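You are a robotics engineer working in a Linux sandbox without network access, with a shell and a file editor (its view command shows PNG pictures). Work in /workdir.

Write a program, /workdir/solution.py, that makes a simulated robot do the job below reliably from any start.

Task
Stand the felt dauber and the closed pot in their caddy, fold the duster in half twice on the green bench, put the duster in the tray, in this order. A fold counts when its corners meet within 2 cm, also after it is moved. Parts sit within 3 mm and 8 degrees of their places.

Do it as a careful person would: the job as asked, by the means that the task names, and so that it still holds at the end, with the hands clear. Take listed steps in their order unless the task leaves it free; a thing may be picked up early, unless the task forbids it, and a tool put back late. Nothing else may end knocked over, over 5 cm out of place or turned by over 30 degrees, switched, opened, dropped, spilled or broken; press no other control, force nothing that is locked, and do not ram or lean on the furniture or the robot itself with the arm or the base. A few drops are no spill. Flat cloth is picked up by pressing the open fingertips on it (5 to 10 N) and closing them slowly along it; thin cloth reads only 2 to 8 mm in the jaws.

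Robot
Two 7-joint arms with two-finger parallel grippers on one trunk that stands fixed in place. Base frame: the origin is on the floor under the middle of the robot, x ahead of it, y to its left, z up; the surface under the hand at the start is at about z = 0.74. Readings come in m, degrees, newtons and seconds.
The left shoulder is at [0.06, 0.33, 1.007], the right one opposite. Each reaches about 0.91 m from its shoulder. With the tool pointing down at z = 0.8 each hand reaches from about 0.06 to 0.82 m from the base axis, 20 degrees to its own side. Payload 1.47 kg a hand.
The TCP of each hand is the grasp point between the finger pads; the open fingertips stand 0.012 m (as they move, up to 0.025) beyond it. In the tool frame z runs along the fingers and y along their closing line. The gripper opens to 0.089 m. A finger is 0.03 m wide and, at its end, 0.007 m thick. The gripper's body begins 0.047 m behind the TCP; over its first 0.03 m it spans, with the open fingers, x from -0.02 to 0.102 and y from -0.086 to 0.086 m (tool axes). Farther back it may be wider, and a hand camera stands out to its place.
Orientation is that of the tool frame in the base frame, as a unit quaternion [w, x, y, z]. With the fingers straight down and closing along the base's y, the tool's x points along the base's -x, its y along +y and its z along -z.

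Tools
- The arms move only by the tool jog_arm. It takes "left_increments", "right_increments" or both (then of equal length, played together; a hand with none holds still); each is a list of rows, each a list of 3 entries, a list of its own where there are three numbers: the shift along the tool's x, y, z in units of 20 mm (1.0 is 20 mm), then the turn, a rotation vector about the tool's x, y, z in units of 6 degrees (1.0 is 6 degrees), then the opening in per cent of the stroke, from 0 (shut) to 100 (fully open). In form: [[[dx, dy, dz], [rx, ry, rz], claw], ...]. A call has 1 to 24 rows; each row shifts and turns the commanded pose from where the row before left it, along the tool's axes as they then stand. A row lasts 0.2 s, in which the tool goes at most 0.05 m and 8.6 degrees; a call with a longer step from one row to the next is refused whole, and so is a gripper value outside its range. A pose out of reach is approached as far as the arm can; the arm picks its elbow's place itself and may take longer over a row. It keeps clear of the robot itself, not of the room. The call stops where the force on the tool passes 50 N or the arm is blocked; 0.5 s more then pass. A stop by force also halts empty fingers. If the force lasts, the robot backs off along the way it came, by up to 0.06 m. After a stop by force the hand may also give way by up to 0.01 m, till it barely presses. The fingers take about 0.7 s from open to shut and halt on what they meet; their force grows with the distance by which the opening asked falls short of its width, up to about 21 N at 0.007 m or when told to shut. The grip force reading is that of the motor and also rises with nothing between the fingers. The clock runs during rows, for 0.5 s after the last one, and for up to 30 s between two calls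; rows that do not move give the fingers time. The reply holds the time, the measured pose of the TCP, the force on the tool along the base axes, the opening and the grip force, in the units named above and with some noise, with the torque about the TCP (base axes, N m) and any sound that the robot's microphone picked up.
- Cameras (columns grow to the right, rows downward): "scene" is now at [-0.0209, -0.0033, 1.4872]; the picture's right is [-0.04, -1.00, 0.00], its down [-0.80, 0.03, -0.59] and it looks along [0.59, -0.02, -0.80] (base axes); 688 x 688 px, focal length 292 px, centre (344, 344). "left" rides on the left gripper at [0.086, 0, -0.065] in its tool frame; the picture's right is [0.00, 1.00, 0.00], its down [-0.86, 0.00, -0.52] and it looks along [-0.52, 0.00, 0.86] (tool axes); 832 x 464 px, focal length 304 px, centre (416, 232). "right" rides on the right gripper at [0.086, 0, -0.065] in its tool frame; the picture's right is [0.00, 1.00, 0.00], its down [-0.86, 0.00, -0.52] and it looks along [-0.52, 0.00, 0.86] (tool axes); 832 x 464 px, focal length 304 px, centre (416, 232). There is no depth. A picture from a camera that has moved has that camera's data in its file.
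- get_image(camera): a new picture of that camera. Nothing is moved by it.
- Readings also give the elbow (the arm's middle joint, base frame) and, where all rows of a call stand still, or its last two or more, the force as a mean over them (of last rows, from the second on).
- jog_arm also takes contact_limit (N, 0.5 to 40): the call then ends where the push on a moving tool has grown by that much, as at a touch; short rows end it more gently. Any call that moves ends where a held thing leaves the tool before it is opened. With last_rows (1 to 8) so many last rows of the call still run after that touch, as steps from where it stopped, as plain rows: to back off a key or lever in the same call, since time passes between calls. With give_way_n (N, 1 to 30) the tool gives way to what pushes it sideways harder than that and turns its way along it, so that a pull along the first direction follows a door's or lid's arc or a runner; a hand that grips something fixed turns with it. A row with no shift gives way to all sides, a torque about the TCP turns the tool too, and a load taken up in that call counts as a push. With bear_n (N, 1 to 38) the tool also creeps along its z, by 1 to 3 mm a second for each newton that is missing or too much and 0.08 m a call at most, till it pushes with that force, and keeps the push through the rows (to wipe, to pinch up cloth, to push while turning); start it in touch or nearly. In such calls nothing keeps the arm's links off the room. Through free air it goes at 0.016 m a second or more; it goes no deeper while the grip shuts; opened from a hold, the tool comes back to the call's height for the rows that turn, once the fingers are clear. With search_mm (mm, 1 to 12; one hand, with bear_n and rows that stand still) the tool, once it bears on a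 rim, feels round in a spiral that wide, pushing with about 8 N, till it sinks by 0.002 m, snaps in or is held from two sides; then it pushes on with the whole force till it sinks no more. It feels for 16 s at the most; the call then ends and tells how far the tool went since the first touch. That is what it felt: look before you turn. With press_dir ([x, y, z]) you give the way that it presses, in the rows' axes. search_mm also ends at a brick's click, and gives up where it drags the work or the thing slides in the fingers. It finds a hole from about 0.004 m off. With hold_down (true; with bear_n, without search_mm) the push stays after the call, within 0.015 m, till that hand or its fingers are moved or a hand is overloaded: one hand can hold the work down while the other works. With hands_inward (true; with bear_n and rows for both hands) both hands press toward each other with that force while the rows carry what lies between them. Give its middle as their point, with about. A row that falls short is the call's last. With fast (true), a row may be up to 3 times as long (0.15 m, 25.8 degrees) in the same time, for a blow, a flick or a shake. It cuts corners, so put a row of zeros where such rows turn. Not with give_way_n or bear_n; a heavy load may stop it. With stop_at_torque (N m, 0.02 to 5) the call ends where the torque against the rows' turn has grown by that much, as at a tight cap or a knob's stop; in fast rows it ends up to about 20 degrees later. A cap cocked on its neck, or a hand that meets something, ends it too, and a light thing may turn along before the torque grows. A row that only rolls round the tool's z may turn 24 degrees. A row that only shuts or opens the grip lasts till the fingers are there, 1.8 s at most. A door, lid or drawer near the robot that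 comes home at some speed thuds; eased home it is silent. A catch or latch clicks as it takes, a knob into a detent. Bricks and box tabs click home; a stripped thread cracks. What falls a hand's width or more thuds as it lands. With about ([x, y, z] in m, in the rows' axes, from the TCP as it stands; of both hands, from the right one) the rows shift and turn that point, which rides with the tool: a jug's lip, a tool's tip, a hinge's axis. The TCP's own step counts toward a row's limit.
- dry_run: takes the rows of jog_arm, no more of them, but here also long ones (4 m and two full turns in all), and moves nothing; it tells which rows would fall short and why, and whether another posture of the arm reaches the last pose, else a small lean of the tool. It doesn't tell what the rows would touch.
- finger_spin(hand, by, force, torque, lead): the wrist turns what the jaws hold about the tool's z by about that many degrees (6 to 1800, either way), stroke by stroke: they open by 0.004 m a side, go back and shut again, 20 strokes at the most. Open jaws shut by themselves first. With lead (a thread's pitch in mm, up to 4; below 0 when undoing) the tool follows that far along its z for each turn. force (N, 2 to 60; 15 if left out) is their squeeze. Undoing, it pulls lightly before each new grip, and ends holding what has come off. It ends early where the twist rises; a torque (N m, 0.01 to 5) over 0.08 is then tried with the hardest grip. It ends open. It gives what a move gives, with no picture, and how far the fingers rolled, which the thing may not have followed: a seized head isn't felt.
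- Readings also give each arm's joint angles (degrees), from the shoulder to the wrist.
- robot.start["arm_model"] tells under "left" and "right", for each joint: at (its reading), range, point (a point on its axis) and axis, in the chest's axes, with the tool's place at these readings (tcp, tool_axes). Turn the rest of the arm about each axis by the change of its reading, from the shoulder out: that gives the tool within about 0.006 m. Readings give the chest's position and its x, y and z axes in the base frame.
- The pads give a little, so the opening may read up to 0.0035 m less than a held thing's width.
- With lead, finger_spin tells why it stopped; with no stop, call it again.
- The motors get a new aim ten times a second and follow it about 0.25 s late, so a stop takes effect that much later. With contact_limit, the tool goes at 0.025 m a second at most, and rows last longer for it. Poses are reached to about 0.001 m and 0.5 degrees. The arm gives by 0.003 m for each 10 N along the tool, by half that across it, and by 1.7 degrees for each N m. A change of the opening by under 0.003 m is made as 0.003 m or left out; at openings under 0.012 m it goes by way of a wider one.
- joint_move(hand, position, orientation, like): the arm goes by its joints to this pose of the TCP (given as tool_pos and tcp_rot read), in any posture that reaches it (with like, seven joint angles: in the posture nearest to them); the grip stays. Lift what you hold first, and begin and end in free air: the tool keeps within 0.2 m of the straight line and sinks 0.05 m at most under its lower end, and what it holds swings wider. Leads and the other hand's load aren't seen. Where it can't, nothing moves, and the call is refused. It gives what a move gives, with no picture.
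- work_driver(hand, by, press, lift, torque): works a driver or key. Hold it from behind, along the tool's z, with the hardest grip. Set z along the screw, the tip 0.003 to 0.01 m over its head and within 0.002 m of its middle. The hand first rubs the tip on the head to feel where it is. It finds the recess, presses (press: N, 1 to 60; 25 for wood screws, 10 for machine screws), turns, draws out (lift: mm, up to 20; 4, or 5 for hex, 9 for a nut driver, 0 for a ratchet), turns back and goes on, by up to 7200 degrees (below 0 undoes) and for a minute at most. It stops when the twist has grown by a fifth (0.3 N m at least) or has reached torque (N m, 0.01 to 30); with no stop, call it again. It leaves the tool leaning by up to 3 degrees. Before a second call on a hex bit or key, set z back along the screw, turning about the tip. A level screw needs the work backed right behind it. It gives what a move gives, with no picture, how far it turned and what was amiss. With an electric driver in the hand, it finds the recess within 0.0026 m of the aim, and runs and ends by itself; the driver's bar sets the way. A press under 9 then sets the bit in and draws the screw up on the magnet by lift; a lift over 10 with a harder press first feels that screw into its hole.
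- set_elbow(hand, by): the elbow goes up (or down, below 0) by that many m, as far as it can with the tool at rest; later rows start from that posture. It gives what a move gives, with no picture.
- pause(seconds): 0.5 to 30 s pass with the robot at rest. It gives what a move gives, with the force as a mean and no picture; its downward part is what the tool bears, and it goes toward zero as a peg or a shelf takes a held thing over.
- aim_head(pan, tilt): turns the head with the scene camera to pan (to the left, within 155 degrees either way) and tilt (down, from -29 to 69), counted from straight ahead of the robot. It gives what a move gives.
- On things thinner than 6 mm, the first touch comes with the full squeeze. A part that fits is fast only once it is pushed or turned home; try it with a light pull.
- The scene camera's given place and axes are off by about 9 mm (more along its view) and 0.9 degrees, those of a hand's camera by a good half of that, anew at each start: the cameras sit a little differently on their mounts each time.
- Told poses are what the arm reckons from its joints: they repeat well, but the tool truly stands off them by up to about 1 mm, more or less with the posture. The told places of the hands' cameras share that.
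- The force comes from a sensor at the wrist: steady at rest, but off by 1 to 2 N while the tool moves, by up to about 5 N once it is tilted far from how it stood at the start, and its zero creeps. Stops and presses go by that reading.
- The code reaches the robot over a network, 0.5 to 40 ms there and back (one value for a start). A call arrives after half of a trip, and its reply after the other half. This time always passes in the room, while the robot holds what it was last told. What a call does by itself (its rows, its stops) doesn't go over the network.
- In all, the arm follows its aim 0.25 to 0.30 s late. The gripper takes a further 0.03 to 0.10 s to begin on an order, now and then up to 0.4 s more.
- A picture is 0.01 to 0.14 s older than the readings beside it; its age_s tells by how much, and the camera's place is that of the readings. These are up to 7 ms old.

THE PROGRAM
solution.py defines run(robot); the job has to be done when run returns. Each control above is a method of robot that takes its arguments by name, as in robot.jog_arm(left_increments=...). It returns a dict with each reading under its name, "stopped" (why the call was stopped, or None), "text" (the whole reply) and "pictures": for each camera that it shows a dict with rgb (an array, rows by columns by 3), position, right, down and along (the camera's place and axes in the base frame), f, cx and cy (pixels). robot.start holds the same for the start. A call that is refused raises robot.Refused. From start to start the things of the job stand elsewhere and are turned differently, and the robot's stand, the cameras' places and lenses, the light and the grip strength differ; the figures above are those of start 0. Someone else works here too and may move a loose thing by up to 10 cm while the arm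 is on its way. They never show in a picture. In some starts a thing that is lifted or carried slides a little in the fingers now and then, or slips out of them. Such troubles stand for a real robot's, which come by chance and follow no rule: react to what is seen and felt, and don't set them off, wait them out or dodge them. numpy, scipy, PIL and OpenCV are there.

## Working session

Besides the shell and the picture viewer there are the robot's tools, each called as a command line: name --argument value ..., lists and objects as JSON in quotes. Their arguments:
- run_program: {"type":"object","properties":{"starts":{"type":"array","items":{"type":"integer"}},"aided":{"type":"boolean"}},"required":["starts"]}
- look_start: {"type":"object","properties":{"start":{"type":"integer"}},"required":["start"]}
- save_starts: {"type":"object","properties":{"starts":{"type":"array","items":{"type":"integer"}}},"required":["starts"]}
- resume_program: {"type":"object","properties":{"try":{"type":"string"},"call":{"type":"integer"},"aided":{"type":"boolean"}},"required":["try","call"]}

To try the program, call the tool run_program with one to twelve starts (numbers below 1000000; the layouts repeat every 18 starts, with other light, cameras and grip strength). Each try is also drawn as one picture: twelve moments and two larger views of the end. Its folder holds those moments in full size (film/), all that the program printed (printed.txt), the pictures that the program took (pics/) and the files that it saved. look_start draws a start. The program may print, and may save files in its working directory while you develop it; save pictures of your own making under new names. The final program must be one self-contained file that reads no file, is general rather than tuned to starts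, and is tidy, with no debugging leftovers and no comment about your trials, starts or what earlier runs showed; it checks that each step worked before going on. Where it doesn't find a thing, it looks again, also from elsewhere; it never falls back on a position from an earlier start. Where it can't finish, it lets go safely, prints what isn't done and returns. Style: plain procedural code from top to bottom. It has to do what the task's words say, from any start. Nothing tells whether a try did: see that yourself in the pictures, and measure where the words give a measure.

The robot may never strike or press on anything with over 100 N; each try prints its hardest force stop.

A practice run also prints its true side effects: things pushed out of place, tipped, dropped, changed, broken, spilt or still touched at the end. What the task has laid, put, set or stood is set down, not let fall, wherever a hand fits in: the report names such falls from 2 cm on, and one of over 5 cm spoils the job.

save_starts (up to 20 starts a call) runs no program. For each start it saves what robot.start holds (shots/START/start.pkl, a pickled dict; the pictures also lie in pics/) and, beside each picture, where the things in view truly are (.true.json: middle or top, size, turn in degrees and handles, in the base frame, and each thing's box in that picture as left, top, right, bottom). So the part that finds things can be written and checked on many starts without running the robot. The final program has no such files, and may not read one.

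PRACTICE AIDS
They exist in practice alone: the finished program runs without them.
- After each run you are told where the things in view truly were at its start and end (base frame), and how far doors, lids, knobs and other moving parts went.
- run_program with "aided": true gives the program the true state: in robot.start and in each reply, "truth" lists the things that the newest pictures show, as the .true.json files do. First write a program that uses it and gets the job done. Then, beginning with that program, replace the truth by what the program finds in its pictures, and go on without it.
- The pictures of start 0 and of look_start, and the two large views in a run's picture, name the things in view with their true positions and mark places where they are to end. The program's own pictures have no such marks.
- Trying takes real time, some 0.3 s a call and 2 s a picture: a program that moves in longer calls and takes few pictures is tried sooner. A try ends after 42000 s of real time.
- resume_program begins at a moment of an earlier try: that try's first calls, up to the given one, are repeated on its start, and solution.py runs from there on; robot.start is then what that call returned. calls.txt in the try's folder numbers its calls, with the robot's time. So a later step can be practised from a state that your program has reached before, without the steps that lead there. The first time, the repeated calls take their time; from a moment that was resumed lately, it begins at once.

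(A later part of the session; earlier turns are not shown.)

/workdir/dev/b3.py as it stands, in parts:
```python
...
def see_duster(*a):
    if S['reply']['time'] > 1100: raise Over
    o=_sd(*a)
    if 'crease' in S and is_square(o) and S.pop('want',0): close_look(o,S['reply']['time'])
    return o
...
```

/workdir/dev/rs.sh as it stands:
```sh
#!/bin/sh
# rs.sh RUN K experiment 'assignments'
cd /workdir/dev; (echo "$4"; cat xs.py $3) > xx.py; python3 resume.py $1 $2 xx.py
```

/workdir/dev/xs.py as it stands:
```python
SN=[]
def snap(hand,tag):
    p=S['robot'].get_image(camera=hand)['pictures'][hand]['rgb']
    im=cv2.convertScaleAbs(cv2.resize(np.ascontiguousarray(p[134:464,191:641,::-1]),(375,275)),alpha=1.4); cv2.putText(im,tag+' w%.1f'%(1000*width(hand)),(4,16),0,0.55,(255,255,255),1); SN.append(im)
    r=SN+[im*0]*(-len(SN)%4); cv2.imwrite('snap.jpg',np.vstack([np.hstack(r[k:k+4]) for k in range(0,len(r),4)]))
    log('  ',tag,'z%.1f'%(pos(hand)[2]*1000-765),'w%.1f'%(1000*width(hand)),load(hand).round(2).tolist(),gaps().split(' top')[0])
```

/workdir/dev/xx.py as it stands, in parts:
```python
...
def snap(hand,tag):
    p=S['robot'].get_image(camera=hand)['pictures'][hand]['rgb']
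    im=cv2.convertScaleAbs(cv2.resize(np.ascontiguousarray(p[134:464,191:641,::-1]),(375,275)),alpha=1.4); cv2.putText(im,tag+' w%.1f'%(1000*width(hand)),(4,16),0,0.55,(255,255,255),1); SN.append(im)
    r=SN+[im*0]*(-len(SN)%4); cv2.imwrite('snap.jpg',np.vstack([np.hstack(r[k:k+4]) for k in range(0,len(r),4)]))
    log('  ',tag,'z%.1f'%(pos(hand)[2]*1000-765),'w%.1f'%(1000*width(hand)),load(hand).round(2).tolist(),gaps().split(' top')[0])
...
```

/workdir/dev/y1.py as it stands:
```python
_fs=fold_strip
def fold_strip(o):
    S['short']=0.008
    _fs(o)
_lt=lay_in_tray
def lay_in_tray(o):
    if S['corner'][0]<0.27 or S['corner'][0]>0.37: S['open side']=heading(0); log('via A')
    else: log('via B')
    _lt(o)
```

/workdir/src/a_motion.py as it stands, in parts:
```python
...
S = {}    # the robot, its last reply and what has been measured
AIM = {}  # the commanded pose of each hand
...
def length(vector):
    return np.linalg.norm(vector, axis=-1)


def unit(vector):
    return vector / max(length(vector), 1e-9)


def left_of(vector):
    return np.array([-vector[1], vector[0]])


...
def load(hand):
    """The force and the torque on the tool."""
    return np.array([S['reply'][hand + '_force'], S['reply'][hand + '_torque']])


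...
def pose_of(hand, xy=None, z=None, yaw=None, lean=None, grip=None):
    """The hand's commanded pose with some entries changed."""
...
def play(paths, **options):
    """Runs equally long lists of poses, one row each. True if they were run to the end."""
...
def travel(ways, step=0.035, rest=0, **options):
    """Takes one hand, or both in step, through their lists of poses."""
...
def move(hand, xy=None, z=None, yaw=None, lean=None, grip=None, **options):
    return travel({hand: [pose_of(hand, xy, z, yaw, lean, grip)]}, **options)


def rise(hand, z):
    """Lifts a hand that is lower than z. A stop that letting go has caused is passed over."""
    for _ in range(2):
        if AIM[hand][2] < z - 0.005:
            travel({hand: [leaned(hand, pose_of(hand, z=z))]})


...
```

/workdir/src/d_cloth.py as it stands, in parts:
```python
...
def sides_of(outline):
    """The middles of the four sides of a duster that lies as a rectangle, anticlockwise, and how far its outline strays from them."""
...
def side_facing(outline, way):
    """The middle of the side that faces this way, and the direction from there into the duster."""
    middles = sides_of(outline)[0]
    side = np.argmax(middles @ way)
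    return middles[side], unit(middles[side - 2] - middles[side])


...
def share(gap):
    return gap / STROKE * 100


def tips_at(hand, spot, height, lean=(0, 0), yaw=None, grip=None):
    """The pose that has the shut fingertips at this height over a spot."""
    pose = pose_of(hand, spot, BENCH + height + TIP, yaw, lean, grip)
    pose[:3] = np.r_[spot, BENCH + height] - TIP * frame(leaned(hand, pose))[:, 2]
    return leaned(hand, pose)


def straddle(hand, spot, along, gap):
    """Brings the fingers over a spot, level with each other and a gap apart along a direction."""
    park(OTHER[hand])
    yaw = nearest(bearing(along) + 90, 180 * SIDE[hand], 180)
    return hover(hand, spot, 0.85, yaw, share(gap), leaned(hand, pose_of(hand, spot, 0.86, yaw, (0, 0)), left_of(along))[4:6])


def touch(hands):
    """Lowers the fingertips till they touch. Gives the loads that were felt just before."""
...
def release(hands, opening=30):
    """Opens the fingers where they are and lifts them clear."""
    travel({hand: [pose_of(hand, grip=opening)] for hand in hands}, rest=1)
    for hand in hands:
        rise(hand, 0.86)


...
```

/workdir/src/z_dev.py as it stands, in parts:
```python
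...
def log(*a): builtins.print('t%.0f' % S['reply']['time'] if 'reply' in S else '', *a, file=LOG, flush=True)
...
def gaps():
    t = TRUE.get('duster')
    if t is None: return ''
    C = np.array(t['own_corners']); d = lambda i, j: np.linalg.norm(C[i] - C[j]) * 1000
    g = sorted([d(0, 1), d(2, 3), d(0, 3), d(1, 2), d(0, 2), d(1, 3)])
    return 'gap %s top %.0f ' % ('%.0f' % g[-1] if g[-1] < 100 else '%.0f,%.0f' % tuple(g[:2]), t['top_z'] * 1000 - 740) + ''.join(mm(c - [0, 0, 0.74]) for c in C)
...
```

```bash
cd /workdir/dev; for f in x[0-9].py x1[0-9].py x2[0-3].py y1.py t[0-9].py; do echo "== $f: $(grep -hE "^def |for .* in \(\(" $f | cut -c1-110 | tr '\n' ';' | cut -c1-260)"; done
```

```text
== x1.py: def experiment():;
== x2.py: def experiment():;
== x3.py: def cs(tag): log('  ',tag,gaps().split('open')[-1]);def wipe(hand,a,b,h,**o):;def lift_pair(first,spot,z):;def experiment():;        if carry_pair([(end + s * way, z, 90, 20) for s, z in ((0, 0.772), (0, 0.776), (0.04, 0.782), (0.04, 0;
== x4.py: def snap(hand,tag):;def wipe(hand,a,b,h,**o):;def carry_test(outline,side,depth=0.05,thick=0.003):;def play(paths,**o):;def experiment():;
== x5.py: def snap(hand,tag):;def wipe(hand,a,b,h,**o):;def carry_test(outline,side,depth=0.05,thick=0.003):;def gf(h): return 'gf%.1f'%S['reply'][h+'_grip_force'];def mark(tag): snap('left',tag+' '+gf('left'));def experiment():;
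== x6.py: def snap(hand,tag):;def wipe(hand,a,b,h,**o):;def carry_test(outline,side,depth=0.05,thick=0.003):;def top_pinch(hand,spot,along,opening,force,rows=7):;def experiment():;    for s,f in ((0,30),(0.085,20),(-0.085,14)):;
== x7.py: def snap(hand,tag):;def wipe(hand,a,b,h,**o):;def carry_test(outline,side,depth=0.05,thick=0.003):;def top_pinch(hand,spot,along,opening,force,rows=7):;def hang_fold(o,force,opening=60,hand='left',shift=0):;    travel({hand:[pose_of(hand,end+s*w,z) for s,z in 
== x8.py: def experiment():;
== x9.py: def snap(hand,tag):;def wipe(hand,a,b,h,**o):;def carry_test(outline,side,depth=0.05,thick=0.003):;def top_pinch(hand,spot,along,opening,force,rows=7):;def rel(hand,w,tag):;def tips_at(hand,xy,height,way,lean,yaw=None,grip=None):;def pinch(hands, opening, forc
== x10.py: def snap(hand,tag):;def pinch_edge(hand, edge, inward, depth, least, most):;def experiment():;
== x11.py: def snap(hand,tag):;def experiment():;
== x12.py: def shot(tag):;def edge_near(o, way):;def spread2(outline,a,b,shake):;def experiment():;
== x13.py: def snap(hand,tag):;def spread3(outline,a,b,deep,opening,back,pics=True):;def experiment():;    for v in ((0.018,45,0.018),)*4:;
== x14.py: def snap(hand,tag):;def spread3(outline,a,b,deep,opening,back,tilt,pull,pics=True):;def experiment():;    for v in ((0.018,45,0.018,10,0.1),)*4:;
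== x15.py: def snap(hand,tag):;def spread3(outline,a,b,deep,opening,back):;def tabdrag(o):;def experiment():;    for v in ((0.018,45,0.018),)*3:;
== x16.py: def snap(hand,tag):;def carry_pair(steps, span=None, step=0.025, lean=(0,0), **o):;def experiment():;
== x17.py: def snap(hand,tag):;def offs(tag):;def draw_in(outline, L=25):;    for s,height,lean in ((-0.09, 0.065,0), (-0.04, 0.055,0), (0, 0.035,L/2), (0.045, 0.017,L)):;def experiment():;
== x18.py: def snap(hand,tag):;def offs(tag):;def draw_in(outline, L=10):;    for s,height,lean in ((-0.09, 0.065,0), (-0.04, 0.055,0), (0.03,0.04,0), (0.075, 0.03,0), (0.05,0.022,0),(;def experiment():;
== x19.py: def snap(hand,tag):;def offs(tag):;def draw_in(outline, L=10):;    for s,height,lean in ((-0.09, 0.065,0), (-0.04, 0.055,0), (0.03,0.04,0), (0.065, 0.03,0), (0.03,0.022,0),(;def experiment():;
== x20.py: def snap(hand,tag):;def offs(tag):;def draw_in(outline, gap=0.055, d=-0.001):;    for s,height in ((-0.09, 0.065), (-0.04, 0.055), (0.02, 0.04), (0.065, 0.022)):;def experiment():;
== x21.py: def snap(hand,tag):;def offs(tag):;def jog(N, side):;def experiment():;
== x22.py: def snap(hand,tag):;def offs(tag, way):;def put_in(outline, depth=0.05):;    for s,height in ((-0.1, 0.27), (-0.09, 0.2), (-0.05, 0.15), (0.02, 0.08), (0.07, 0.022)):;def experiment():;
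== x23.py: def snap(hand,tag):;def offs(tag, way):;def put_in(outline, depth=0.05):;    for s,height in ((-0.16, 0.06), (-0.12, 0.06), (-0.08, 0.055), (-0.04, 0.045), (0, 0.022)):;def experiment():;
== y1.py: def fold_strip(o):;def lay_in_tray(o):;
== t1.py: 
== t2.py: 
== t3.py: 
== t4.py: 
== t5.py: 
== t6.py: 
== t7.py: def ring(v,n,q):;
== t8.py: 
== t9.py: 
```

```bash
cd /workdir; sed -n '/^def top_pinch/,$p' dev/x7.py | cut -c1-200; for d in runs/*/; do if [ -f $d/solution.py ] && grep -q "def top_pinch" $d/solution.py; then echo "== $d"; grep -vE " T |STOP" $d/log.txt | cut -c1-130 | head -9; fi; done | head -70
```

```text
def top_pinch(hand,spot,along,opening,force,rows=7):
    hover(hand,spot,0.85,nearest(bearing(along)+90,180*SIDE[hand],180),opening)
    touch([hand],opening)
    play({hand:[AIM[hand]]*3},bear_n=force); z=pos(hand)[2]
    play({hand: [pose_of(hand, grip=opening * share) for share in np.r_[1, np.linspace(1, 0, rows), 0, 0]]}, bear_n=force)
    log('force',force,'z',mm([z,pos(hand)[2]]),'F',np.round(S['reply'][hand+'_force']))
def hang_fold(o,force,opening=60,hand='left',shift=0):
    m=sides_of(o)[0]; k=np.argmax(length(m[:2]-m[2:])); a,b=sorted(m[k::2],key=lambda p:p[1]); w=unit(a-b); c=(a+b)/2+shift*left_of(w)
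    top_pinch(hand,c,w,opening,force); snap(hand,'pinched')
    move(hand,z=0.84,step=0.015,rest=1); snap(hand,'half')
    move(hand,z=0.935,step=0.015,rest=1); snap(hand,'up')
    end=c+0.07*w
    move(hand,end-0.22*w,step=0.02,rest=2); snap(hand,'back')
    slope = ((-0.21, 0.905), (-0.17, 0.885), (-0.12, 0.85), (-0.06, 0.8), (-0.02, 0.777), (0, 0.774))
    travel({hand:[pose_of(hand,end+s*w,z) for s,z in slope]},0.02); snap(hand,'laid')
    move(hand,grip=30,rest=1); snap(hand,'open')
    travel({hand:[pose_of(hand,end+s*w,z) for s,z in ((0,0.778),(0.04,0.785),(0.04,0.86))]},0.02); snap(hand,'off')
    return see_duster(c,0.97)
def experiment():
    hang_fold(see_duster(S['patch']),15)
== runs/042_start22/
t456 force 30 z (756 721) F [ 0.  3. 26.]
t456    pinched (457 81 721) w91.3 gap 9,15 top 23 (523 -65 1)(527 -51 6)(528 221 10)(527 222 1)
t458    up (454 88 772) w11.5 gap 9,19 top 25 (520 -56 1)(526 -38 3)(529 225 10)(527 226 1)
t462    off (453 88 820) w53.3 gap 10,18 top 22 (521 -56 1)(526 -39 4)(528 222 11)(527 225 1)
t473 force 20 z (763 767) F [ 1.  3. 19.]
t473    pinched (458 172 767) w11.2 gap 7,19 top 28 (520 -57 1)(526 -39 4)(529 211 8)(527 212 1)
t474    up (454 172 791) w10.8 gap 11,19 top 41 (520 -57 1)(526 -39 4)(519 215 10)(525 213 1)
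t479    off (453 173 810) w53.6 gap 10,19 top 26 (520 -57 1)(526 -39 4)(528 219 11)(531 218 1)
t490 force 14 z (763 767) F [ 1. -2. 15.]
== runs/043_start22/
t433 force 15 z (764 766) F [ 0.  1. 16.]
t433    pinched (456 85 766) w4.0 gap 9,13 top 28 (523 -60 1)(528 -51 9)(530 221 10)(529 220 1)
t435    half (454 87 833) w4.0 gap 6,13 top 84 (524 -24 1)(529 -15 9)(532 190 7)(531 189 1)
t437    up (454 86 928) w4.0 gap 46 top 178 (521 87 15)(515 75 19)(517 120 27)(520 94 17)
t439    back (453 238 929) w4.0 gap 47 top 178 (520 235 15)(514 225 20)(518 271 27)(519 246 17)
t444    laid (451 18 769) w3.6 gap 34 top 28 (512 135 4)(507 128 0)(522 155 13)(515 157 1)
t446    open (451 17 771) w26.5 gap 34 top 25 (511 136 4)(506 128 0)(521 155 13)(514 158 1)
t448    off (452 -21 852) w26.5 gap 33 top 25 (511 135 4)(506 128 0)(521 154 14)(514 157 1)
== runs/044_start22/
t432 force 15 z (763 766) F [ 1.  1. 14.]
t438     old s-271 z164 w3.6 gap 50 (3 67 16) (14 60 22) (-35 55 29) (-8 65 17)
t440      s-201 z114 w3.6 gap 56 (-44 69 1) (-13 65 1) (-68 63 13) (-48 65 1)
t442      s-91 z28 w3.6 gap 22 (-137 68 1) (-119 68 1) (-136 73 7) (-141 65 1)
t444      s-31 z5 w3.6 gap 17 (-144 64 1) (-130 65 1) (-141 69 9) (-147 61 1)
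t445      s49 z4 w3.6 gap 18 (-145 59 1) (-131 60 1) (-142 64 8) (-148 55 1)
t452     old rev s-90 z162 w2.9 gap 40 (-3 -67 17) (-10 -59 20) (29 -64 26) (7 -61 16)
t454      s-19 z113 w2.9 gap 48 (-54 -69 0) (-75 -64 4) (-27 -67 1) (-46 -62 0)
t456      s91 z29 w2.9 gap 23 (-136 -73 1) (-137 -65 4) (-116 -74 1) (-130 -65 1)
== runs/045_start22/
t432 force 15 z (763 766) F [-0. -1. 14.]
t432     pinched s-86 z1 w2.9 gap 9,16 (145 57 1) (132 60 9) (-136 73 10) (-136 72 1)
t439     hung s-677 z161 w2.3 gap 51 (-18 -42 10) (-26 -29 21) (22 -47 17) (-2 -40 9)
t445     laid s-395 z-0 w2.9 gap 35 (-166 -49 1) (-159 -17 8) (-156 -51 1) (-165 -44 1)
t445    laid (395 90 765) w2.9 gap 35 top 42 (561 139 1)(554 107 8)(551 141 1)(560 134 1)
t447     open s-395 z0 w22.0 gap 34 (-168 -47 1) (-161 -17 7) (-157 -50 1) (-166 -42 1)
t447    open (395 91 765) w22.0 gap 34 top 31 (563 138 1)(556 108 7)(552 141 1)(561 133 1)
t448     off s-362 z82 w22.0 gap 32 (-201 -48 1) (-194 -20 9) (-191 -51 1) (-200 -43 1)
t448    off (362 90 846) w22.0 gap 32 top 26 (563 138 1)(555 110 9)(552 141 1)(561 133 1)
== runs/046_start22/
t424   SHORT [' arm can: row 5 (row 5: the arm would meet the other arm; short by 0.01 m and 0.0 degrees)'] {'right': [0.4, 0.09, 
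t425   SHORT ['arm can: row 1 (row 1: the arm would meet the other arm; short by 0.012 m and 3.0 degrees)'] {'right': [0.4, 0.09, 
t426    pinched w62.5/61.9 (514 106 843) w62.5 gap 8,14 top 13 (523 -75 1)(528 -66 11)(527 241 9)(526 240 1)
t426   SHORT ['arm can: row 8 (row 8: the arm would meet the other arm; short by 0.013 m and 4.0 degrees)'] {'left': [0.67, 0.14, 
t430  lift_pair False (572 130 925) w0.0 | (490 52 931) w0.0
t430     hung w0.0/0.0 s-572 z160 w0.0 gap 8,14 (48 205 1) (43 196 11) (44 -111 9) (46 -110 1)
t430    hung (572 130 925) w0.0 gap 8,14 top 13 (523 -75 1)(528 -66 11)(527 241 9)(526 240 1)
t430   SHORT ['arm can: row 2 (row 2: the arm would meet the other arm; short by 0.015 m and 4.0 degrees)'] {'left': [0.44, 0.14, 
t431     laid w0.0/0.0 s-587 z155 w0.0 gap 8,14 (64 207 1) (59 198 11) (60 -109 9) (61 -108 1)
== runs/047_start22/
t453   pinch [('(526 101 767)', np.float64(15.0), 3.2), ('(401 71 767)', np.float64(14.0), 7.2)]
t453    pinched w3.2/7.2 (526 101 767) w3.2 gap 17,17 top 22 (506 -67 1)(510 -53 10)(547 198 18)(548 201 1)
t458     hung w2.9/3.2 s-664 z156 w2.9 gap 37,55 (-10 54 1) (-48 71 37) (26 -22 59) (-10 -19 53)
t458    hung (664 151 921) w2.9 gap 37,55 top 173 (674 97 1)(713 81 37)(638 173 59)(674 170 53)
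t464     laid w2.9/3.2 s-391 z4 w2.9 gap 18,30 (-176 48 1) (-151 64 6) (-96 -42 1) (-105 -27 3)
t464    laid (391 152 769) w2.9 gap 18,30 top 37 (567 104 1)(542 88 6)(487 194 1)(496 179 3)
t467     off s-354 z81 w22.0 gap 18,27 (-206 62 1) (-183 74 9) (-132 -38 1) (-142 -23 3)
t467    off (354 155 846) w22.0 gap 18,27 top 38 (560 93 1)(537 81 9)(486 193 1)(496 178 3)
== runs/048_start22/
t452 force 15 z (755 728) F [-0. -0. 14.]
t452     pinched s-86 z-37 w74.0 gap 11,17 (126 66 1) (110 70 6) (-115 74 12) (-117 74 1)
t452    pinched (455 84 728) w74.0 gap 11,17 top 35 (521 -42 1)(525 -26 6)(529 199 12)(529 201 1)
t453     up s-89 z11 w9.2 gap 9,18 (131 69 1) (114 75 5) (-117 79 9) (-119 76 1)
t457     y s-279 z11 w2.9 gap 16,20 (125 76 1) (106 81 6) (-88 68 16) (-87 60 2)
t457    y (454 277 776) w2.9 gap 16,20 top 54 (530 152 1)(535 171 6)(523 365 16)(515 364 2)
t463     laid s-19 z11 w2.9 gap 33 (-128 64 1) (-98 77 1) (-110 80 13) (-125 70 1)
t463    laid (454 18 776) w2.9 gap 33 top 53 (518 146 1)(531 116 1)(534 128 12)(524 143 1)
t466     up s68 z160 w2.9 gap 63 (-1 -70 21) (-3 -71 43) (46 -37 47) (14 -65 26)
== runs/049_start22/
t395   pinch [('(666 93 766)', np.float64(8.0), 2.0), ('(387 101 766)', np.float64(10.0), 2.0)]
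```

```bash
cd /workdir; cat > dev/x36.py <<'EOF'
def fold_strip2(outline,span,inset,force):
    middles = sides_of(outline)[0]; hand='left'
    start, goal = sorted(middles[np.argmax(length(middles[:2] - middles[2:]))::2], key=lambda middle: middle[1])
    way, depth = unit(goal - start), inset+span
    S['crease'] = -way
    straddle(hand,start+(inset+span/2)*way,way,span); touch([hand]); pinned=AIM[hand][:2]+span/2*way
    play({hand:[AIM[hand]]*4},bear_n=force)
    play({hand:[pose_of(hand,pinned-way*g/2,grip=share(g)) for g in np.r_[span,np.linspace(span,0,9),0,0]]},bear_n=force)
    radius = (length(goal - start) - 0.008) / 2 - depth
    way = unit(way - 0.018 * left_of(way))
    arc = [(radius * (1 - np.cos(a)), radius * np.sin(a), np.interp(a, [1.05, 2.6], [0, 30]), 0) for a in np.radians(np.r_[15:151:15, 162, 172])]
    off = [(2 * radius, 0.014, 30, 25)] * 3 + [(2 * radius + 0.025, 0.053, 30, 25), (2 * radius + 0.025, 0.078, 0, 25)]
    arc, off = ([tips_at('left', start + (depth + s) * way, height + 0.002, -lean * way, grip=grip) for s, height, lean, grip in steps] for steps in (arc, off))
    snap('left','grip')
    for part in (arc[:2],arc[2:6],arc[6:9],arc[9:]):
        travel({'left': part}, 0.02); snap('left',gaps().split(')',2)[2])
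    travel({'left': off[:3]}, 0.02); snap('left','open')
    travel({'left': off[2:]}, 0.02)
    snap('left','off'); release(['left'])
def experiment():
    fold_strip2(see_duster(S['patch']),*V)
    see_duster(S['patch'] + [-0.06, 0.08], 0.97); snap('left','')
EOF
cat > dev/sj.py <<'EOF'
import cv2,glob,numpy as np,sys,os
for r in sys.argv[1:]: os.system("grep -hE ' T |pinch|STOP|SHORT|Error' /workdir/runs/%s_*/log.txt | cut -c1-120"%r)
im=np.vstack([cv2.imread(glob.glob('/workdir/runs/%s_*/snap.jpg'%r)[0]) for r in sys.argv[1:]])
cv2.imwrite('/workdir/dev/v.jpg',cv2.resize(im,None,fx=0.8,fy=0.8,interpolation=cv2.INTER_AREA))
EOF
sh dev/rs.sh 101_start113 5 x36.py V=0.042,0.012,15
```

```text
['199 342.6 s get_image\n']
```

resume_program --try "101_start113" --call 199 --aided true

```text
start 113: the program ran to its end; ended at 376 s after 29 calls; force stops 0; side effects: none; picture: runs/110_start113/film.png
truly, at the start (base frame, m): caddy middle [0.511, -0.266, 0.748], turned -82.0 degrees; turned pot middle [0.378, -0.12, 0.759], turned 31.0 degrees; turned lid middle [0.373, -0.261, 0.756], turned -38.0 degrees; felt dauber middle [0.516, -0.116, 0.767], turned -38.0 degrees; duster middle [0.598, 0.041, 0.76], its own corners [[0.625, 0.08, 0.742], [0.69, 0.018, 0.755], [0.502, -0.021, 0.741], [0.567, 0.115, 0.742]], 26% lying open; green bench top [0.69, -0.37, 0.74], turned 180.0 degrees; tray top [0.707, -0.244, 0.745], turned -70.0 degrees; maple pillar middle [0.462, -0.423, 0.822], turned -90.0 degrees; maple pillar middle [0.462, -0.471, 0.822], turned -90.0 degrees; red candle middle [0.408, -0.423, 0.78], turned -90.0 degrees; maple pillar middle [0.462, -0.519, 0.822], turned -90.0 degrees; red candle middle [0.408, -0.471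, 0.78], turned -90.0 degrees; red candle middle [0.408, -0.519, 0.78], turned -90.0 degrees; pillar rack middle [0.435, -0.495, 0.752], turned -90.0 degrees; maple pillar middle [0.462, -0.567, 0.822], turned -90.0 degrees; red candle middle [0.408, -0.567, 0.78], turned -90.0 degrees
truly, at the end (base frame, m): caddy middle [0.511, -0.266, 0.748], turned -82.0 degrees; turned pot middle [0.508, -0.238, 0.763], turned 31.0 degrees; turned lid middle [0.508, -0.238, 0.79], turned -37.0 degrees; felt dauber middle [0.517, -0.308, 0.771], turned -38.0 degrees; duster middle [0.456, 0.14, 0.747], its own corners [[0.522, 0.243, 0.741], [0.522, 0.236, 0.753], [0.489, 0.224, 0.745], [0.518, 0.029, 0.746]], 31% lying open; green bench top [0.69, -0.37, 0.74], turned 180.0 degrees; tray top [0.707, -0.244, 0.745], turned -70.0 degrees; maple pillar middle [0.462, -0.567, 0.822], turned -90.0 degrees; maple pillar middle [0.462, -0.519, 0.822], turned -90.0 degrees; maple pillar middle [0.462, -0.471, 0.822], turned -90.0 degrees; maple pillar middle [0.462, -0.423, 0.822], turned -90.0 degrees; red candle middle [0.408, -0.567, 0.78], turned -90.0 degrees; red candle middle [0.408, -0.519, 0.78], turned -90.0 degrees; turned tree middle [0.408, -0.646, 0.783], turned -90.0 degrees; red candle middle [0.408, -0.471, 0.78], turned -90.0 degrees; turned tree middle [0.408, -0.693, 0.783], turned -90.0 degrees
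```

```bash
cd /workdir; sh dev/rs.sh 101_start111 3 x36.py V=0.042,0.012,15
```

```text
['145 256.8 s get_image\n']
```

resume_program --try "101_start111" --call 145 --aided true

```text
start 111: the program ran to its end; ended at 290 s after 29 calls; force stops 0; side effects: none; picture: runs/111_start111/film.png
truly, at the start (base frame, m): caddy middle [0.4, -0.1, 0.748], turned -90.0 degrees; turned pot middle [0.301, -0.05, 0.759], turned 38.0 degrees; turned lid middle [0.372, 0.063, 0.756], turned -110.0 degrees; felt dauber middle [0.384, -0.203, 0.767], turned 22.0 degrees; duster middle [0.463, 0.233, 0.756], its own corners [[0.508, 0.251, 0.741], [0.549, 0.168, 0.761], [0.335, 0.225, 0.741], [0.469, 0.322, 0.741]], 29% lying open; green bench top [0.59, -0.22, 0.74], turned 180.0 degrees; tray top [0.589, -0.086, 0.745], turned -80.0 degrees; maple pillar middle [0.362, -0.273, 0.822], turned -90.0 degrees; maple pillar middle [0.362, -0.321, 0.822], turned -90.0 degrees; maple pillar middle [0.362, -0.369, 0.822], turned -90.0 degrees; red candle middle [0.308, -0.273, 0.78], turned -90.0 degrees; red candle middle [0.308, -0.321, 0.78], turned -90.0 degrees; maple pillar middle [0.362, -0.417, 0.822], turned -90.0 degrees; vane wheel middle [0.528, -0.33, 0.763], turned -90.0 degrees; red candle middle [0.308, -0.369, 0.78], turned -90.0 degrees; pillar rack middle [0.335, -0.345, 0.752], turned -90.0 degrees
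truly, at the end (base frame, m): caddy middle [0.4, -0.101, 0.748], turned -90.0 degrees; turned pot middle [0.401, -0.073, 0.763], turned 39.0 degrees; turned lid middle [0.401, -0.072, 0.79], turned -109.0 degrees; felt dauber middle [0.4, -0.144, 0.771], turned 20.0 degrees; duster middle [0.408, 0.278, 0.746], its own corners [[0.47, 0.153, 0.741], [0.474, 0.373, 0.741], [0.473, 0.372, 0.75], [0.46, 0.293, 0.747]], 31% lying open; green bench top [0.59, -0.22, 0.74], turned 180.0 degrees; tray top [0.589, -0.086, 0.745], turned -80.0 degrees; fan shaft middle [0.308, -0.684, 0.825], turned -90.0 degrees; maple pillar middle [0.362, -0.417, 0.822], turned -90.0 degrees; red tape gun middle [0.454, 0.55, 0.769], turned 0.0 degrees; turned tree middle [0.308, -0.543, 0.783], turned -90.0 degrees; turned tree middle [0.308, -0.59, 0.783], turned -90.0 degrees; turned tree middle [0.308, -0.496, 0.783], turned -90.0 degrees; turned tree middle [0.308, -0.637, 0.783], turned -90.0 degrees; maple pillar middle [0.362, -0.369, 0.822], turned -90.0 degrees; pyramid base middle [0.495, -0.54, 0.755], turned -90.0 degrees
```

```bash
cd /workdir; python3 dev/sj.py 110 111
```

```text
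t345 T A0.52 158x315 s8 gap 11,13 top 16 (521 242 1)(521 237 13)(521 -67 10)(527 -69 1)
t376 T A0.33 156x204 s84 
t259 T A0.52 159x315 s7 gap 8,8 top 13 (474 65 3)(474 378 1)(473 378 9)(479 71 3)
t290 T A0.33 154x202 s86 
```

View /workdir/dev/v.jpg

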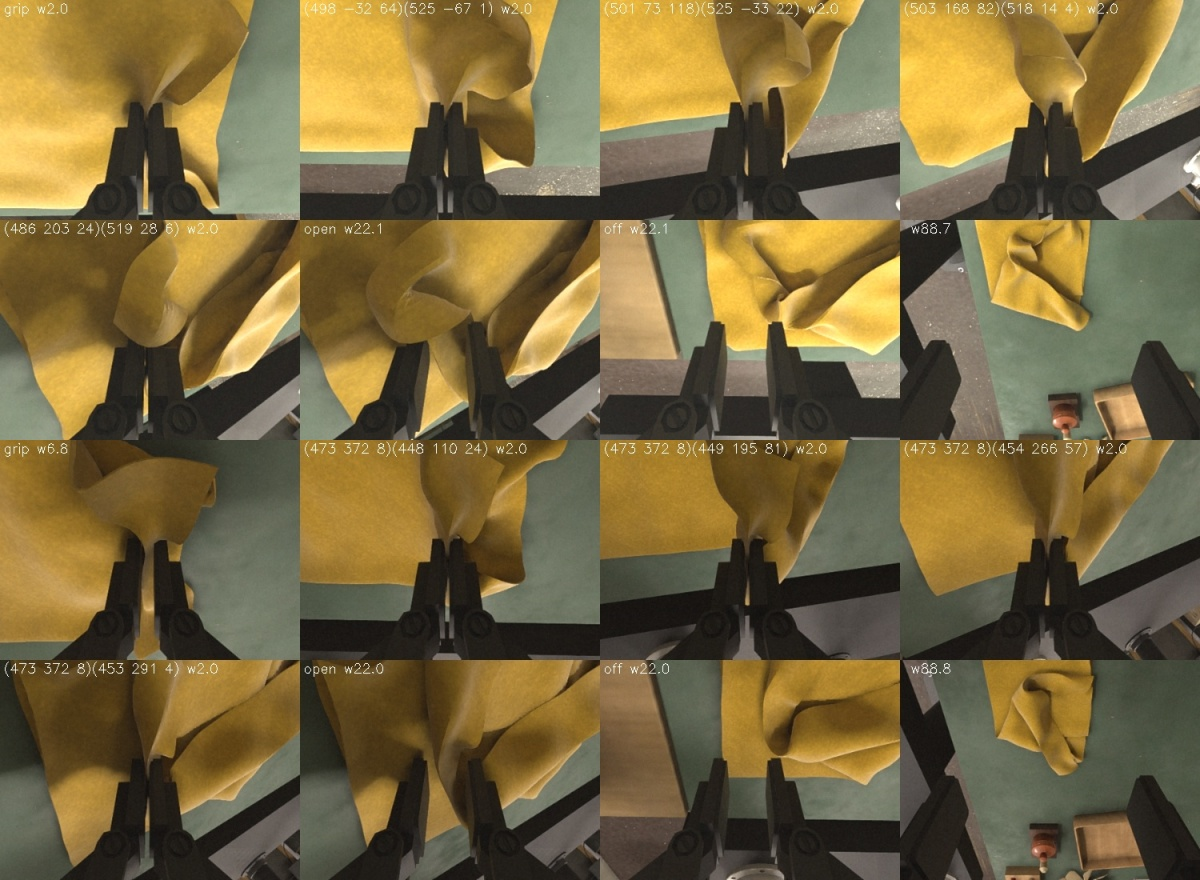

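```bash
cd /workdir; cat > dev/x37.py <<'EOF'
def push_edge(hand, edge, inward, depth, to, force=10, tilt=1.5):
    span = depth + 0.007
    straddle(hand, edge + inward * (depth - span / 2), inward, span)
    roll = AIM[hand][4:6].copy()
    move(hand, lean=roll + tilt * inward)
    idle = touch([hand])[0]
    for _ in range(3):
        play({hand: [pose_of(hand, lean=roll + tilt * inward)] * 5}, bear_n=force)
        f, torque = load(hand) - idle
        uneven = -(torque[:2] @ left_of(inward) + 0.02 * f[:2] @ inward) / max(f[2], 5) / (span + 0.007) - 0.2
        if abs(uneven) < 0.15:
            break
        tilt += 1.6 * np.clip(uneven, -0.5, 0.5)
    pinned = AIM[hand][:2] + inward * span / 2
    play({hand: [pose_of(hand, pinned - inward * gap / 2, lean=roll + tilt * span / max(gap, 0.03) * inward, grip=share(gap)) for gap in np.r_[np.linspace(span, to, 9)[1:], to, to]]}, bear_n=force)
    snap(hand,'pushed')
def fold_strip2(outline,depth,aside,pre=None,force=10):
    middles = sides_of(outline)[0]
    start, goal = sorted(middles[np.argmax(length(middles[:2] - middles[2:]))::2], key=lambda middle: middle[1])
    way = unit(goal - start)
    S['crease'] = -way
    if pre:
        push_edge('left',start-pre[0]*left_of(way),way,pre[1],pre[2]); rise('left',0.85); snap('left','pre')
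    start, goal = start-aside*left_of(way), goal-aside*left_of(way)
    push_edge('left', start, way, depth, 0, force)
    radius = (length(goal - start) - 0.01) / 2 - depth
    way = unit(way - 0.018 * left_of(way))
    arc = [(radius * (1 - np.cos(a)), radius * np.sin(a), np.interp(a, [1.05, 2.6], [0, 30]), 0) for a in np.radians(np.r_[15:151:15, 162, 172])]
    off = [(2 * radius, 0.014, 30, 25)] * 3 + [(2 * radius + 0.025, 0.053, 30, 25), (2 * radius + 0.025, 0.078, 0, 25)]
    arc, off = ([tips_at('left', start + (depth + s) * way, height + 0.002, -lean * way, grip=grip) for s, height, lean, grip in steps] for steps in (arc, off))
    for part in (arc[:3],arc[3:]):
        travel({'left': part}, 0.02)
    snap('left','down')
    if not travel({'left': off}, 0.02):
        travel({'left': off[2:]}, 0.02)
    release(['left'])
def experiment():
    fold_strip2(see_duster(S['patch']),*V)
    see_duster(S['patch'] + [-0.06, 0.08], 0.97); snap('left','')
EOF
sh dev/rs.sh 101_start113 5 x37.py V=0.064,0
```

```text
['199 342.6 s get_image\n']
```

resume_program --try "101_start113" --call 199 --aided true

```text
start 113: the program ran to its end; ended at 376 s after 23 calls; force stops 0; side effects: none; picture: runs/112_start113/film.png
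truly, at the start (base frame, m): caddy middle [0.511, -0.266, 0.748], turned -82.0 degrees; turned pot middle [0.378, -0.12, 0.759], turned 31.0 degrees; turned lid middle [0.373, -0.261, 0.756], turned -38.0 degrees; felt dauber middle [0.516, -0.116, 0.767], turned -38.0 degrees; duster middle [0.598, 0.041, 0.76], its own corners [[0.625, 0.08, 0.742], [0.69, 0.018, 0.755], [0.502, -0.021, 0.741], [0.567, 0.115, 0.742]], 26% lying open; green bench top [0.69, -0.37, 0.74], turned 180.0 degrees; tray top [0.707, -0.244, 0.745], turned -70.0 degrees; maple pillar middle [0.462, -0.423, 0.822], turned -90.0 degrees; maple pillar middle [0.462, -0.471, 0.822], turned -90.0 degrees; red candle middle [0.408, -0.423, 0.78], turned -90.0 degrees; maple pillar middle [0.462, -0.519, 0.822], turned -90.0 degrees; red candle middle [0.408, -0.471, 0.78], turned -90.0 degrees; red candle middle [0.408, -0.519, 0.78], turned -90.0 degrees; pillar rack middle [0.435, -0.495, 0.752], turned -90.0 degrees; maple pillar middle [0.462, -0.567, 0.822], turned -90.0 degrees; red candle middle [0.408, -0.567, 0.78], turned -90.0 degrees
truly, at the end (base frame, m): caddy middle [0.511, -0.266, 0.748], turned -82.0 degrees; turned pot middle [0.508, -0.238, 0.763], turned 31.0 degrees; turned lid middle [0.508, -0.238, 0.79], turned -37.0 degrees; felt dauber middle [0.517, -0.308, 0.771], turned -38.0 degrees; duster middle [0.45, 0.153, 0.745], its own corners [[0.522, 0.238, 0.741], [0.521, 0.232, 0.753], [0.511, 0.163, 0.77], [0.508, 0.131, 0.746]], 25% lying open; green bench top [0.69, -0.37, 0.74], turned 180.0 degrees; tray top [0.707, -0.244, 0.745], turned -70.0 degrees; maple pillar middle [0.462, -0.567, 0.822], turned -90.0 degrees; maple pillar middle [0.462, -0.519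, 0.822], turned -90.0 degrees; maple pillar middle [0.462, -0.471, 0.822], turned -90.0 degrees; maple pillar middle [0.462, -0.423, 0.822], turned -90.0 degrees; red candle middle [0.408, -0.567, 0.78], turned -90.0 degrees; red candle middle [0.408, -0.519, 0.78], turned -90.0 degrees; turned tree middle [0.408, -0.646, 0.783], turned -90.0 degrees; red candle middle [0.408, -0.471, 0.78], turned -90.0 degrees; turned tree middle [0.408, -0.693, 0.783], turned -90.0 degrees
```

```bash
cd /workdir; sh dev/rs.sh 101_start113 5 x37.py "V=0.045,0,(-0.045,0.045,0.015)"
```

```text
['199 342.6 s get_image\n']
```

resume_program --try "101_start113" --call 199 --aided true

```text
start 113: the program ran to its end; ended at 385 s after 31 calls; force stops 0; side effects: none; picture: runs/113_start113/film.png
truly, at the start (base frame, m): caddy middle [0.511, -0.266, 0.748], turned -82.0 degrees; turned pot middle [0.378, -0.12, 0.759], turned 31.0 degrees; turned lid middle [0.373, -0.261, 0.756], turned -38.0 degrees; felt dauber middle [0.516, -0.116, 0.767], turned -38.0 degrees; duster middle [0.598, 0.041, 0.76], its own corners [[0.625, 0.08, 0.742], [0.69, 0.018, 0.755], [0.502, -0.021, 0.741], [0.567, 0.115, 0.742]], 26% lying open; green bench top [0.69, -0.37, 0.74], turned 180.0 degrees; tray top [0.707, -0.244, 0.745], turned -70.0 degrees; maple pillar middle [0.462, -0.423, 0.822], turned -90.0 degrees; maple pillar middle [0.462, -0.471, 0.822], turned -90.0 degrees; red candle middle [0.408, -0.423, 0.78], turned -90.0 degrees; maple pillar middle [0.462, -0.519, 0.822], turned -90.0 degrees; red candle middle [0.408, -0.471, 0.78], turned -90.0 degrees; red candle middle [0.408, -0.519, 0.78], turned -90.0 degrees; pillar rack middle [0.435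, -0.495, 0.752], turned -90.0 degrees; maple pillar middle [0.462, -0.567, 0.822], turned -90.0 degrees; red candle middle [0.408, -0.567, 0.78], turned -90.0 degrees
truly, at the end (base frame, m): caddy middle [0.511, -0.266, 0.748], turned -82.0 degrees; turned pot middle [0.508, -0.238, 0.763], turned 31.0 degrees; turned lid middle [0.508, -0.238, 0.79], turned -37.0 degrees; felt dauber middle [0.517, -0.308, 0.771], turned -38.0 degrees; duster middle [0.446, 0.153, 0.746], its own corners [[0.521, 0.234, 0.741], [0.522, 0.223, 0.752], [0.484, 0.226, 0.752], [0.516, 0.204, 0.776]], 25% lying open; green bench top [0.69, -0.37, 0.74], turned 180.0 degrees; tray top [0.707, -0.244, 0.745], turned -70.0 degrees; maple pillar middle [0.462, -0.567, 0.822], turned -90.0 degrees; maple pillar middle [0.462, -0.519, 0.822], turned -90.0 degrees; maple pillar middle [0.462, -0.471, 0.822], turned -90.0 degrees; maple pillar middle [0.462, -0.423, 0.822], turned -90.0 degrees; red candle middle [0.408, -0.567, 0.78], turned -90.0 degrees; red candle middle [0.408, -0.519, 0.78], turned -90.0 degrees; turned tree middle [0.408, -0.646, 0.783], turned -90.0 degrees; red candle middle [0.408, -0.471, 0.78], turned -90.0 degrees; turned tree middle [0.408, -0.693, 0.783], turned -90.0 degrees
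```

```bash
cd /workdir; python3 dev/sj.py 112 113
```

```text
t345 T A0.52 158x315 s8 gap 11,13 top 16 (521 242 1)(521 237 13)(521 -67 10)(527 -69 1)
t376 T A0.26 158x159 s8 st46,5 gap 13,40 top 31 (522 238 1)(521 232 13)(511 163 30)(508 131 6)
t345 T A0.52 158x315 s8 gap 11,13 top 16 (521 242 1)(521 237 13)(521 -67 10)(527 -69 1)
t385 T A0.26 159x161 s12 st32,32 gap 46 top 44 (521 234 1)(522 223 12)(484 226 12)(516 204 36)
```

View /workdir/dev/v.jpg

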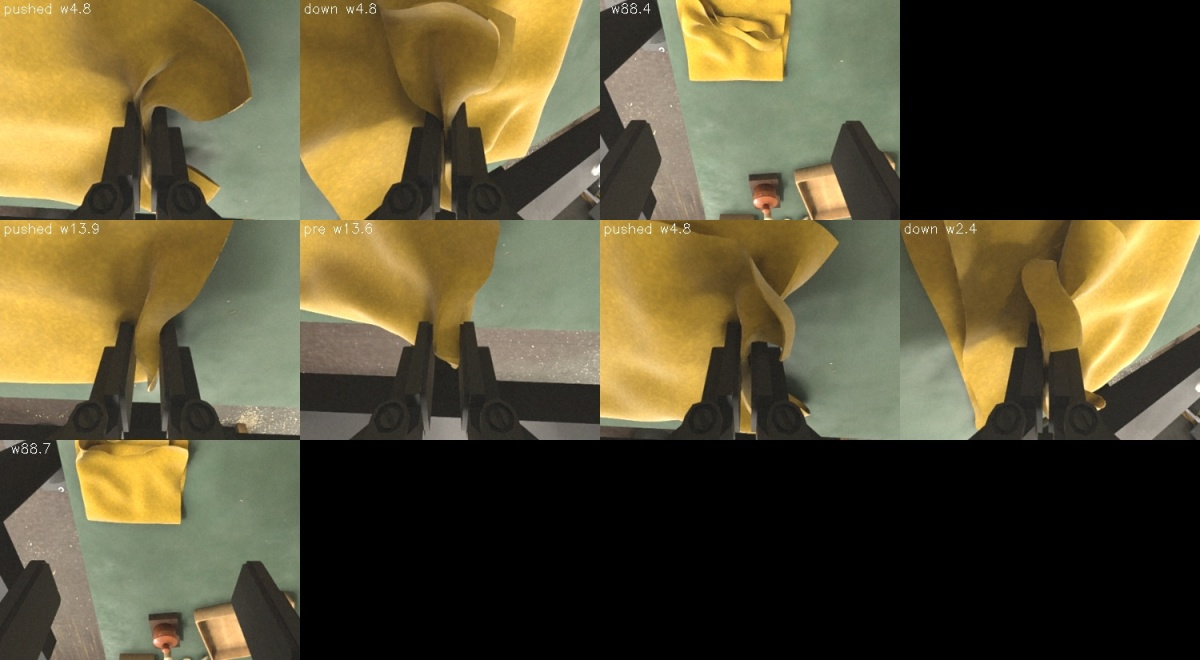

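```bash
cd /workdir; cat dev/x37.py > dev/x38.py; cat >> dev/x38.py <<'EOF'
def brush(hand, pinned, way, reach, force=8):
    straddle(hand, pinned + 0.003 * way, way, 0.006)
    pinned = AIM[hand][:2] - 0.003 * way
    touch([hand])
    play({hand: [AIM[hand]] * 4}, bear_n=force)
    play({hand: [pose_of(hand, pinned + gap / 2 * way, grip=share(gap)) for gap in np.r_[np.linspace(0.006, reach, 14), reach]]}, bear_n=force)
    snap(hand,'brushed')
    rise(hand, 0.86)
def experiment():
    fold_strip2(see_duster(S['patch']),*V)
    o=see_duster(S['patch'] + [-0.06, 0.08], 0.97); snap('left','')
    edge, inward = side_facing(o, -S['crease'])
    for aside in (0,0.05):
        brush('left',edge+aside*left_of(inward)+0.095*inward,-inward,0.084)
        see_duster(o.mean(0), 0.97); snap('left','')
EOF
sh dev/rs.sh 101_start113 5 x38.py V=0.06,0
```

```text
['199 342.6 s get_image\n']
```

resume_program --try "101_start113" --call 199 --aided true

```text
start 113: the program ran to its end; ended at 415 s after 50 calls; force stops 0; side effects: none; picture: runs/114_start113/film.png
truly, at the start (base frame, m): caddy middle [0.511, -0.266, 0.748], turned -82.0 degrees; turned pot middle [0.378, -0.12, 0.759], turned 31.0 degrees; turned lid middle [0.373, -0.261, 0.756], turned -38.0 degrees; felt dauber middle [0.516, -0.116, 0.767], turned -38.0 degrees; duster middle [0.598, 0.041, 0.76], its own corners [[0.625, 0.08, 0.742], [0.69, 0.018, 0.755], [0.502, -0.021, 0.741], [0.567, 0.115, 0.742]], 26% lying open; green bench top [0.69, -0.37, 0.74], turned 180.0 degrees; tray top [0.707, -0.244, 0.745], turned -70.0 degrees; maple pillar middle [0.462, -0.423, 0.822], turned -90.0 degrees; maple pillar middle [0.462, -0.471, 0.822], turned -90.0 degrees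; red candle middle [0.408, -0.423, 0.78], turned -90.0 degrees; maple pillar middle [0.462, -0.519, 0.822], turned -90.0 degrees; red candle middle [0.408, -0.471, 0.78], turned -90.0 degrees; red candle middle [0.408, -0.519, 0.78], turned -90.0 degrees; pillar rack middle [0.435, -0.495, 0.752], turned -90.0 degrees; maple pillar middle [0.462, -0.567, 0.822], turned -90.0 degrees; red candle middle [0.408, -0.567, 0.78], turned -90.0 degrees
truly, at the end (base frame, m): caddy middle [0.511, -0.266, 0.748], turned -82.0 degrees; turned pot middle [0.508, -0.238, 0.763], turned 31.0 degrees; turned lid middle [0.508, -0.238, 0.79], turned -37.0 degrees; felt dauber middle [0.517, -0.308, 0.771], turned -38.0 degrees; duster middle [0.45, 0.175, 0.745], its own corners [[0.52, 0.25, 0.741], [0.52, 0.249, 0.742], [0.523, 0.247, 0.741], [0.529, 0.237, 0.749]], 27% lying open; green bench top [0.69, -0.37, 0.74], turned 180.0 degrees; tray top [0.707, -0.244, 0.745], turned -70.0 degrees; maple pillar middle [0.462, -0.567, 0.822], turned -90.0 degrees; maple pillar middle [0.462, -0.519, 0.822], turned -90.0 degrees; maple pillar middle [0.462, -0.471, 0.822], turned -90.0 degrees; maple pillar middle [0.462, -0.423, 0.822], turned -90.0 degrees; red candle middle [0.408, -0.567, 0.78], turned -90.0 degrees; red candle middle [0.408, -0.519, 0.78], turned -90.0 degrees; turned tree middle [0.408, -0.646, 0.783], turned -90.0 degrees; red candle middle [0.408, -0.471, 0.78], turned -90.0 degrees; turned tree middle [0.408, -0.693, 0.783], turned -90.0 degrees
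```

```bash
cd /workdir; sh dev/rs.sh 101_start111 3 x38.py V=0.06,0
```

```text
['145 256.8 s get_image\n']
```

resume_program --try "101_start111" --call 145 --aided true

```text
start 111: the program ran to its end; ended at 330 s after 52 calls; force stops 0; side effects: none; picture: runs/115_start111/film.png
truly, at the start (base frame, m): caddy middle [0.4, -0.1, 0.748], turned -90.0 degrees; turned pot middle [0.301, -0.05, 0.759], turned 38.0 degrees; turned lid middle [0.372, 0.063, 0.756], turned -110.0 degrees; felt dauber middle [0.384, -0.203, 0.767], turned 22.0 degrees; duster middle [0.463, 0.233, 0.756], its own corners [[0.508, 0.251, 0.741], [0.549, 0.168, 0.761], [0.335, 0.225, 0.741], [0.469, 0.322, 0.741]], 29% lying open; green bench top [0.59, -0.22, 0.74], turned 180.0 degrees; tray top [0.589, -0.086, 0.745], turned -80.0 degrees; maple pillar middle [0.362, -0.273, 0.822], turned -90.0 degrees; maple pillar middle [0.362, -0.321, 0.822], turned -90.0 degrees; maple pillar middle [0.362, -0.369, 0.822], turned -90.0 degrees; red candle middle [0.308, -0.273, 0.78], turned -90.0 degrees; red candle middle [0.308, -0.321, 0.78], turned -90.0 degrees; maple pillar middle [0.362, -0.417, 0.822], turned -90.0 degrees; vane wheel middle [0.528, -0.33, 0.763], turned -90.0 degrees; red candle middle [0.308, -0.369, 0.78], turned -90.0 degrees; pillar rack middle [0.335, -0.345, 0.752], turned -90.0 degrees
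truly, at the end (base frame, m): caddy middle [0.4, -0.101, 0.748], turned -90.0 degrees; turned pot middle [0.401, -0.073, 0.763], turned 39.0 degrees; turned lid middle [0.401, -0.072, 0.79], turned -109.0 degrees; felt dauber middle [0.4, -0.144, 0.771], turned 20.0 degrees; duster middle [0.406, 0.325, 0.743], its own corners [[0.478, 0.398, 0.744], [0.487, 0.386, 0.741], [0.486, 0.387, 0.742], [0.484, 0.397, 0.743]], 26% lying open; green bench top [0.59, -0.22, 0.74], turned 180.0 degrees; tray top [0.589, -0.086, 0.745], turned -80.0 degrees; fan shaft middle [0.308, -0.684, 0.825], turned -90.0 degrees; maple pillar middle [0.362, -0.417, 0.822], turned -90.0 degrees; turned tree middle [0.308, -0.543, 0.783], turned -90.0 degrees; turned tree middle [0.308, -0.59, 0.783], turned -90.0 degrees; red tape gun middle [0.454, 0.55, 0.769], turned 0.0 degrees; turned tree middle [0.308, -0.496, 0.783], turned -90.0 degrees; turned tree middle [0.308, -0.637, 0.783], turned -90.0 degrees; maple pillar middle [0.362, -0.369, 0.822], turned -90.0 degrees; pyramid base middle [0.495, -0.54, 0.755], turned -90.0 degrees
```

```bash
cd /workdir; python3 dev/sj.py 114 115
```

```text
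t345 T A0.52 158x315 s8 gap 11,13 top 16 (521 242 1)(521 237 13)(521 -67 10)(527 -69 1)
t374 T A0.26 157x158 s16 st46,4 gap 58 top 53 (521 236 1)(521 230 13)(515 216 8)(519 192 38)
t394 T A0.27 158x166 s13 st20,8 gap 22 top 37 (522 246 1)(521 245 3)(519 239 3)(530 230 14)
t414 T A0.27 158x168 s13 st16,0 gap 18 top 37 (520 250 1)(520 249 2)(523 247 1)(529 237 9)
t259 T A0.52 159x315 s7 gap 8,8 top 13 (474 65 3)(474 378 1)(473 378 9)(479 71 3)
t288 T A0.26 159x160 s10 st7,44 gap 28 top 38 (456 375 11)(482 372 1)(481 371 9)(469 382 14)
t302   STOP jog_arm stopped in row 3 (left hand): the held thing left the tool; the commanded pose is now the measured o
t309 T A0.27 159x162 s5 st0,2 gap 14 top 17 (479 386 9)(486 379 1)(485 380 7)(482 390 8)
t329 T A0.27 159x163 s6 st0,10 gap 15 top 16 (478 398 4)(487 386 1)(486 387 2)(484 397 3)
```

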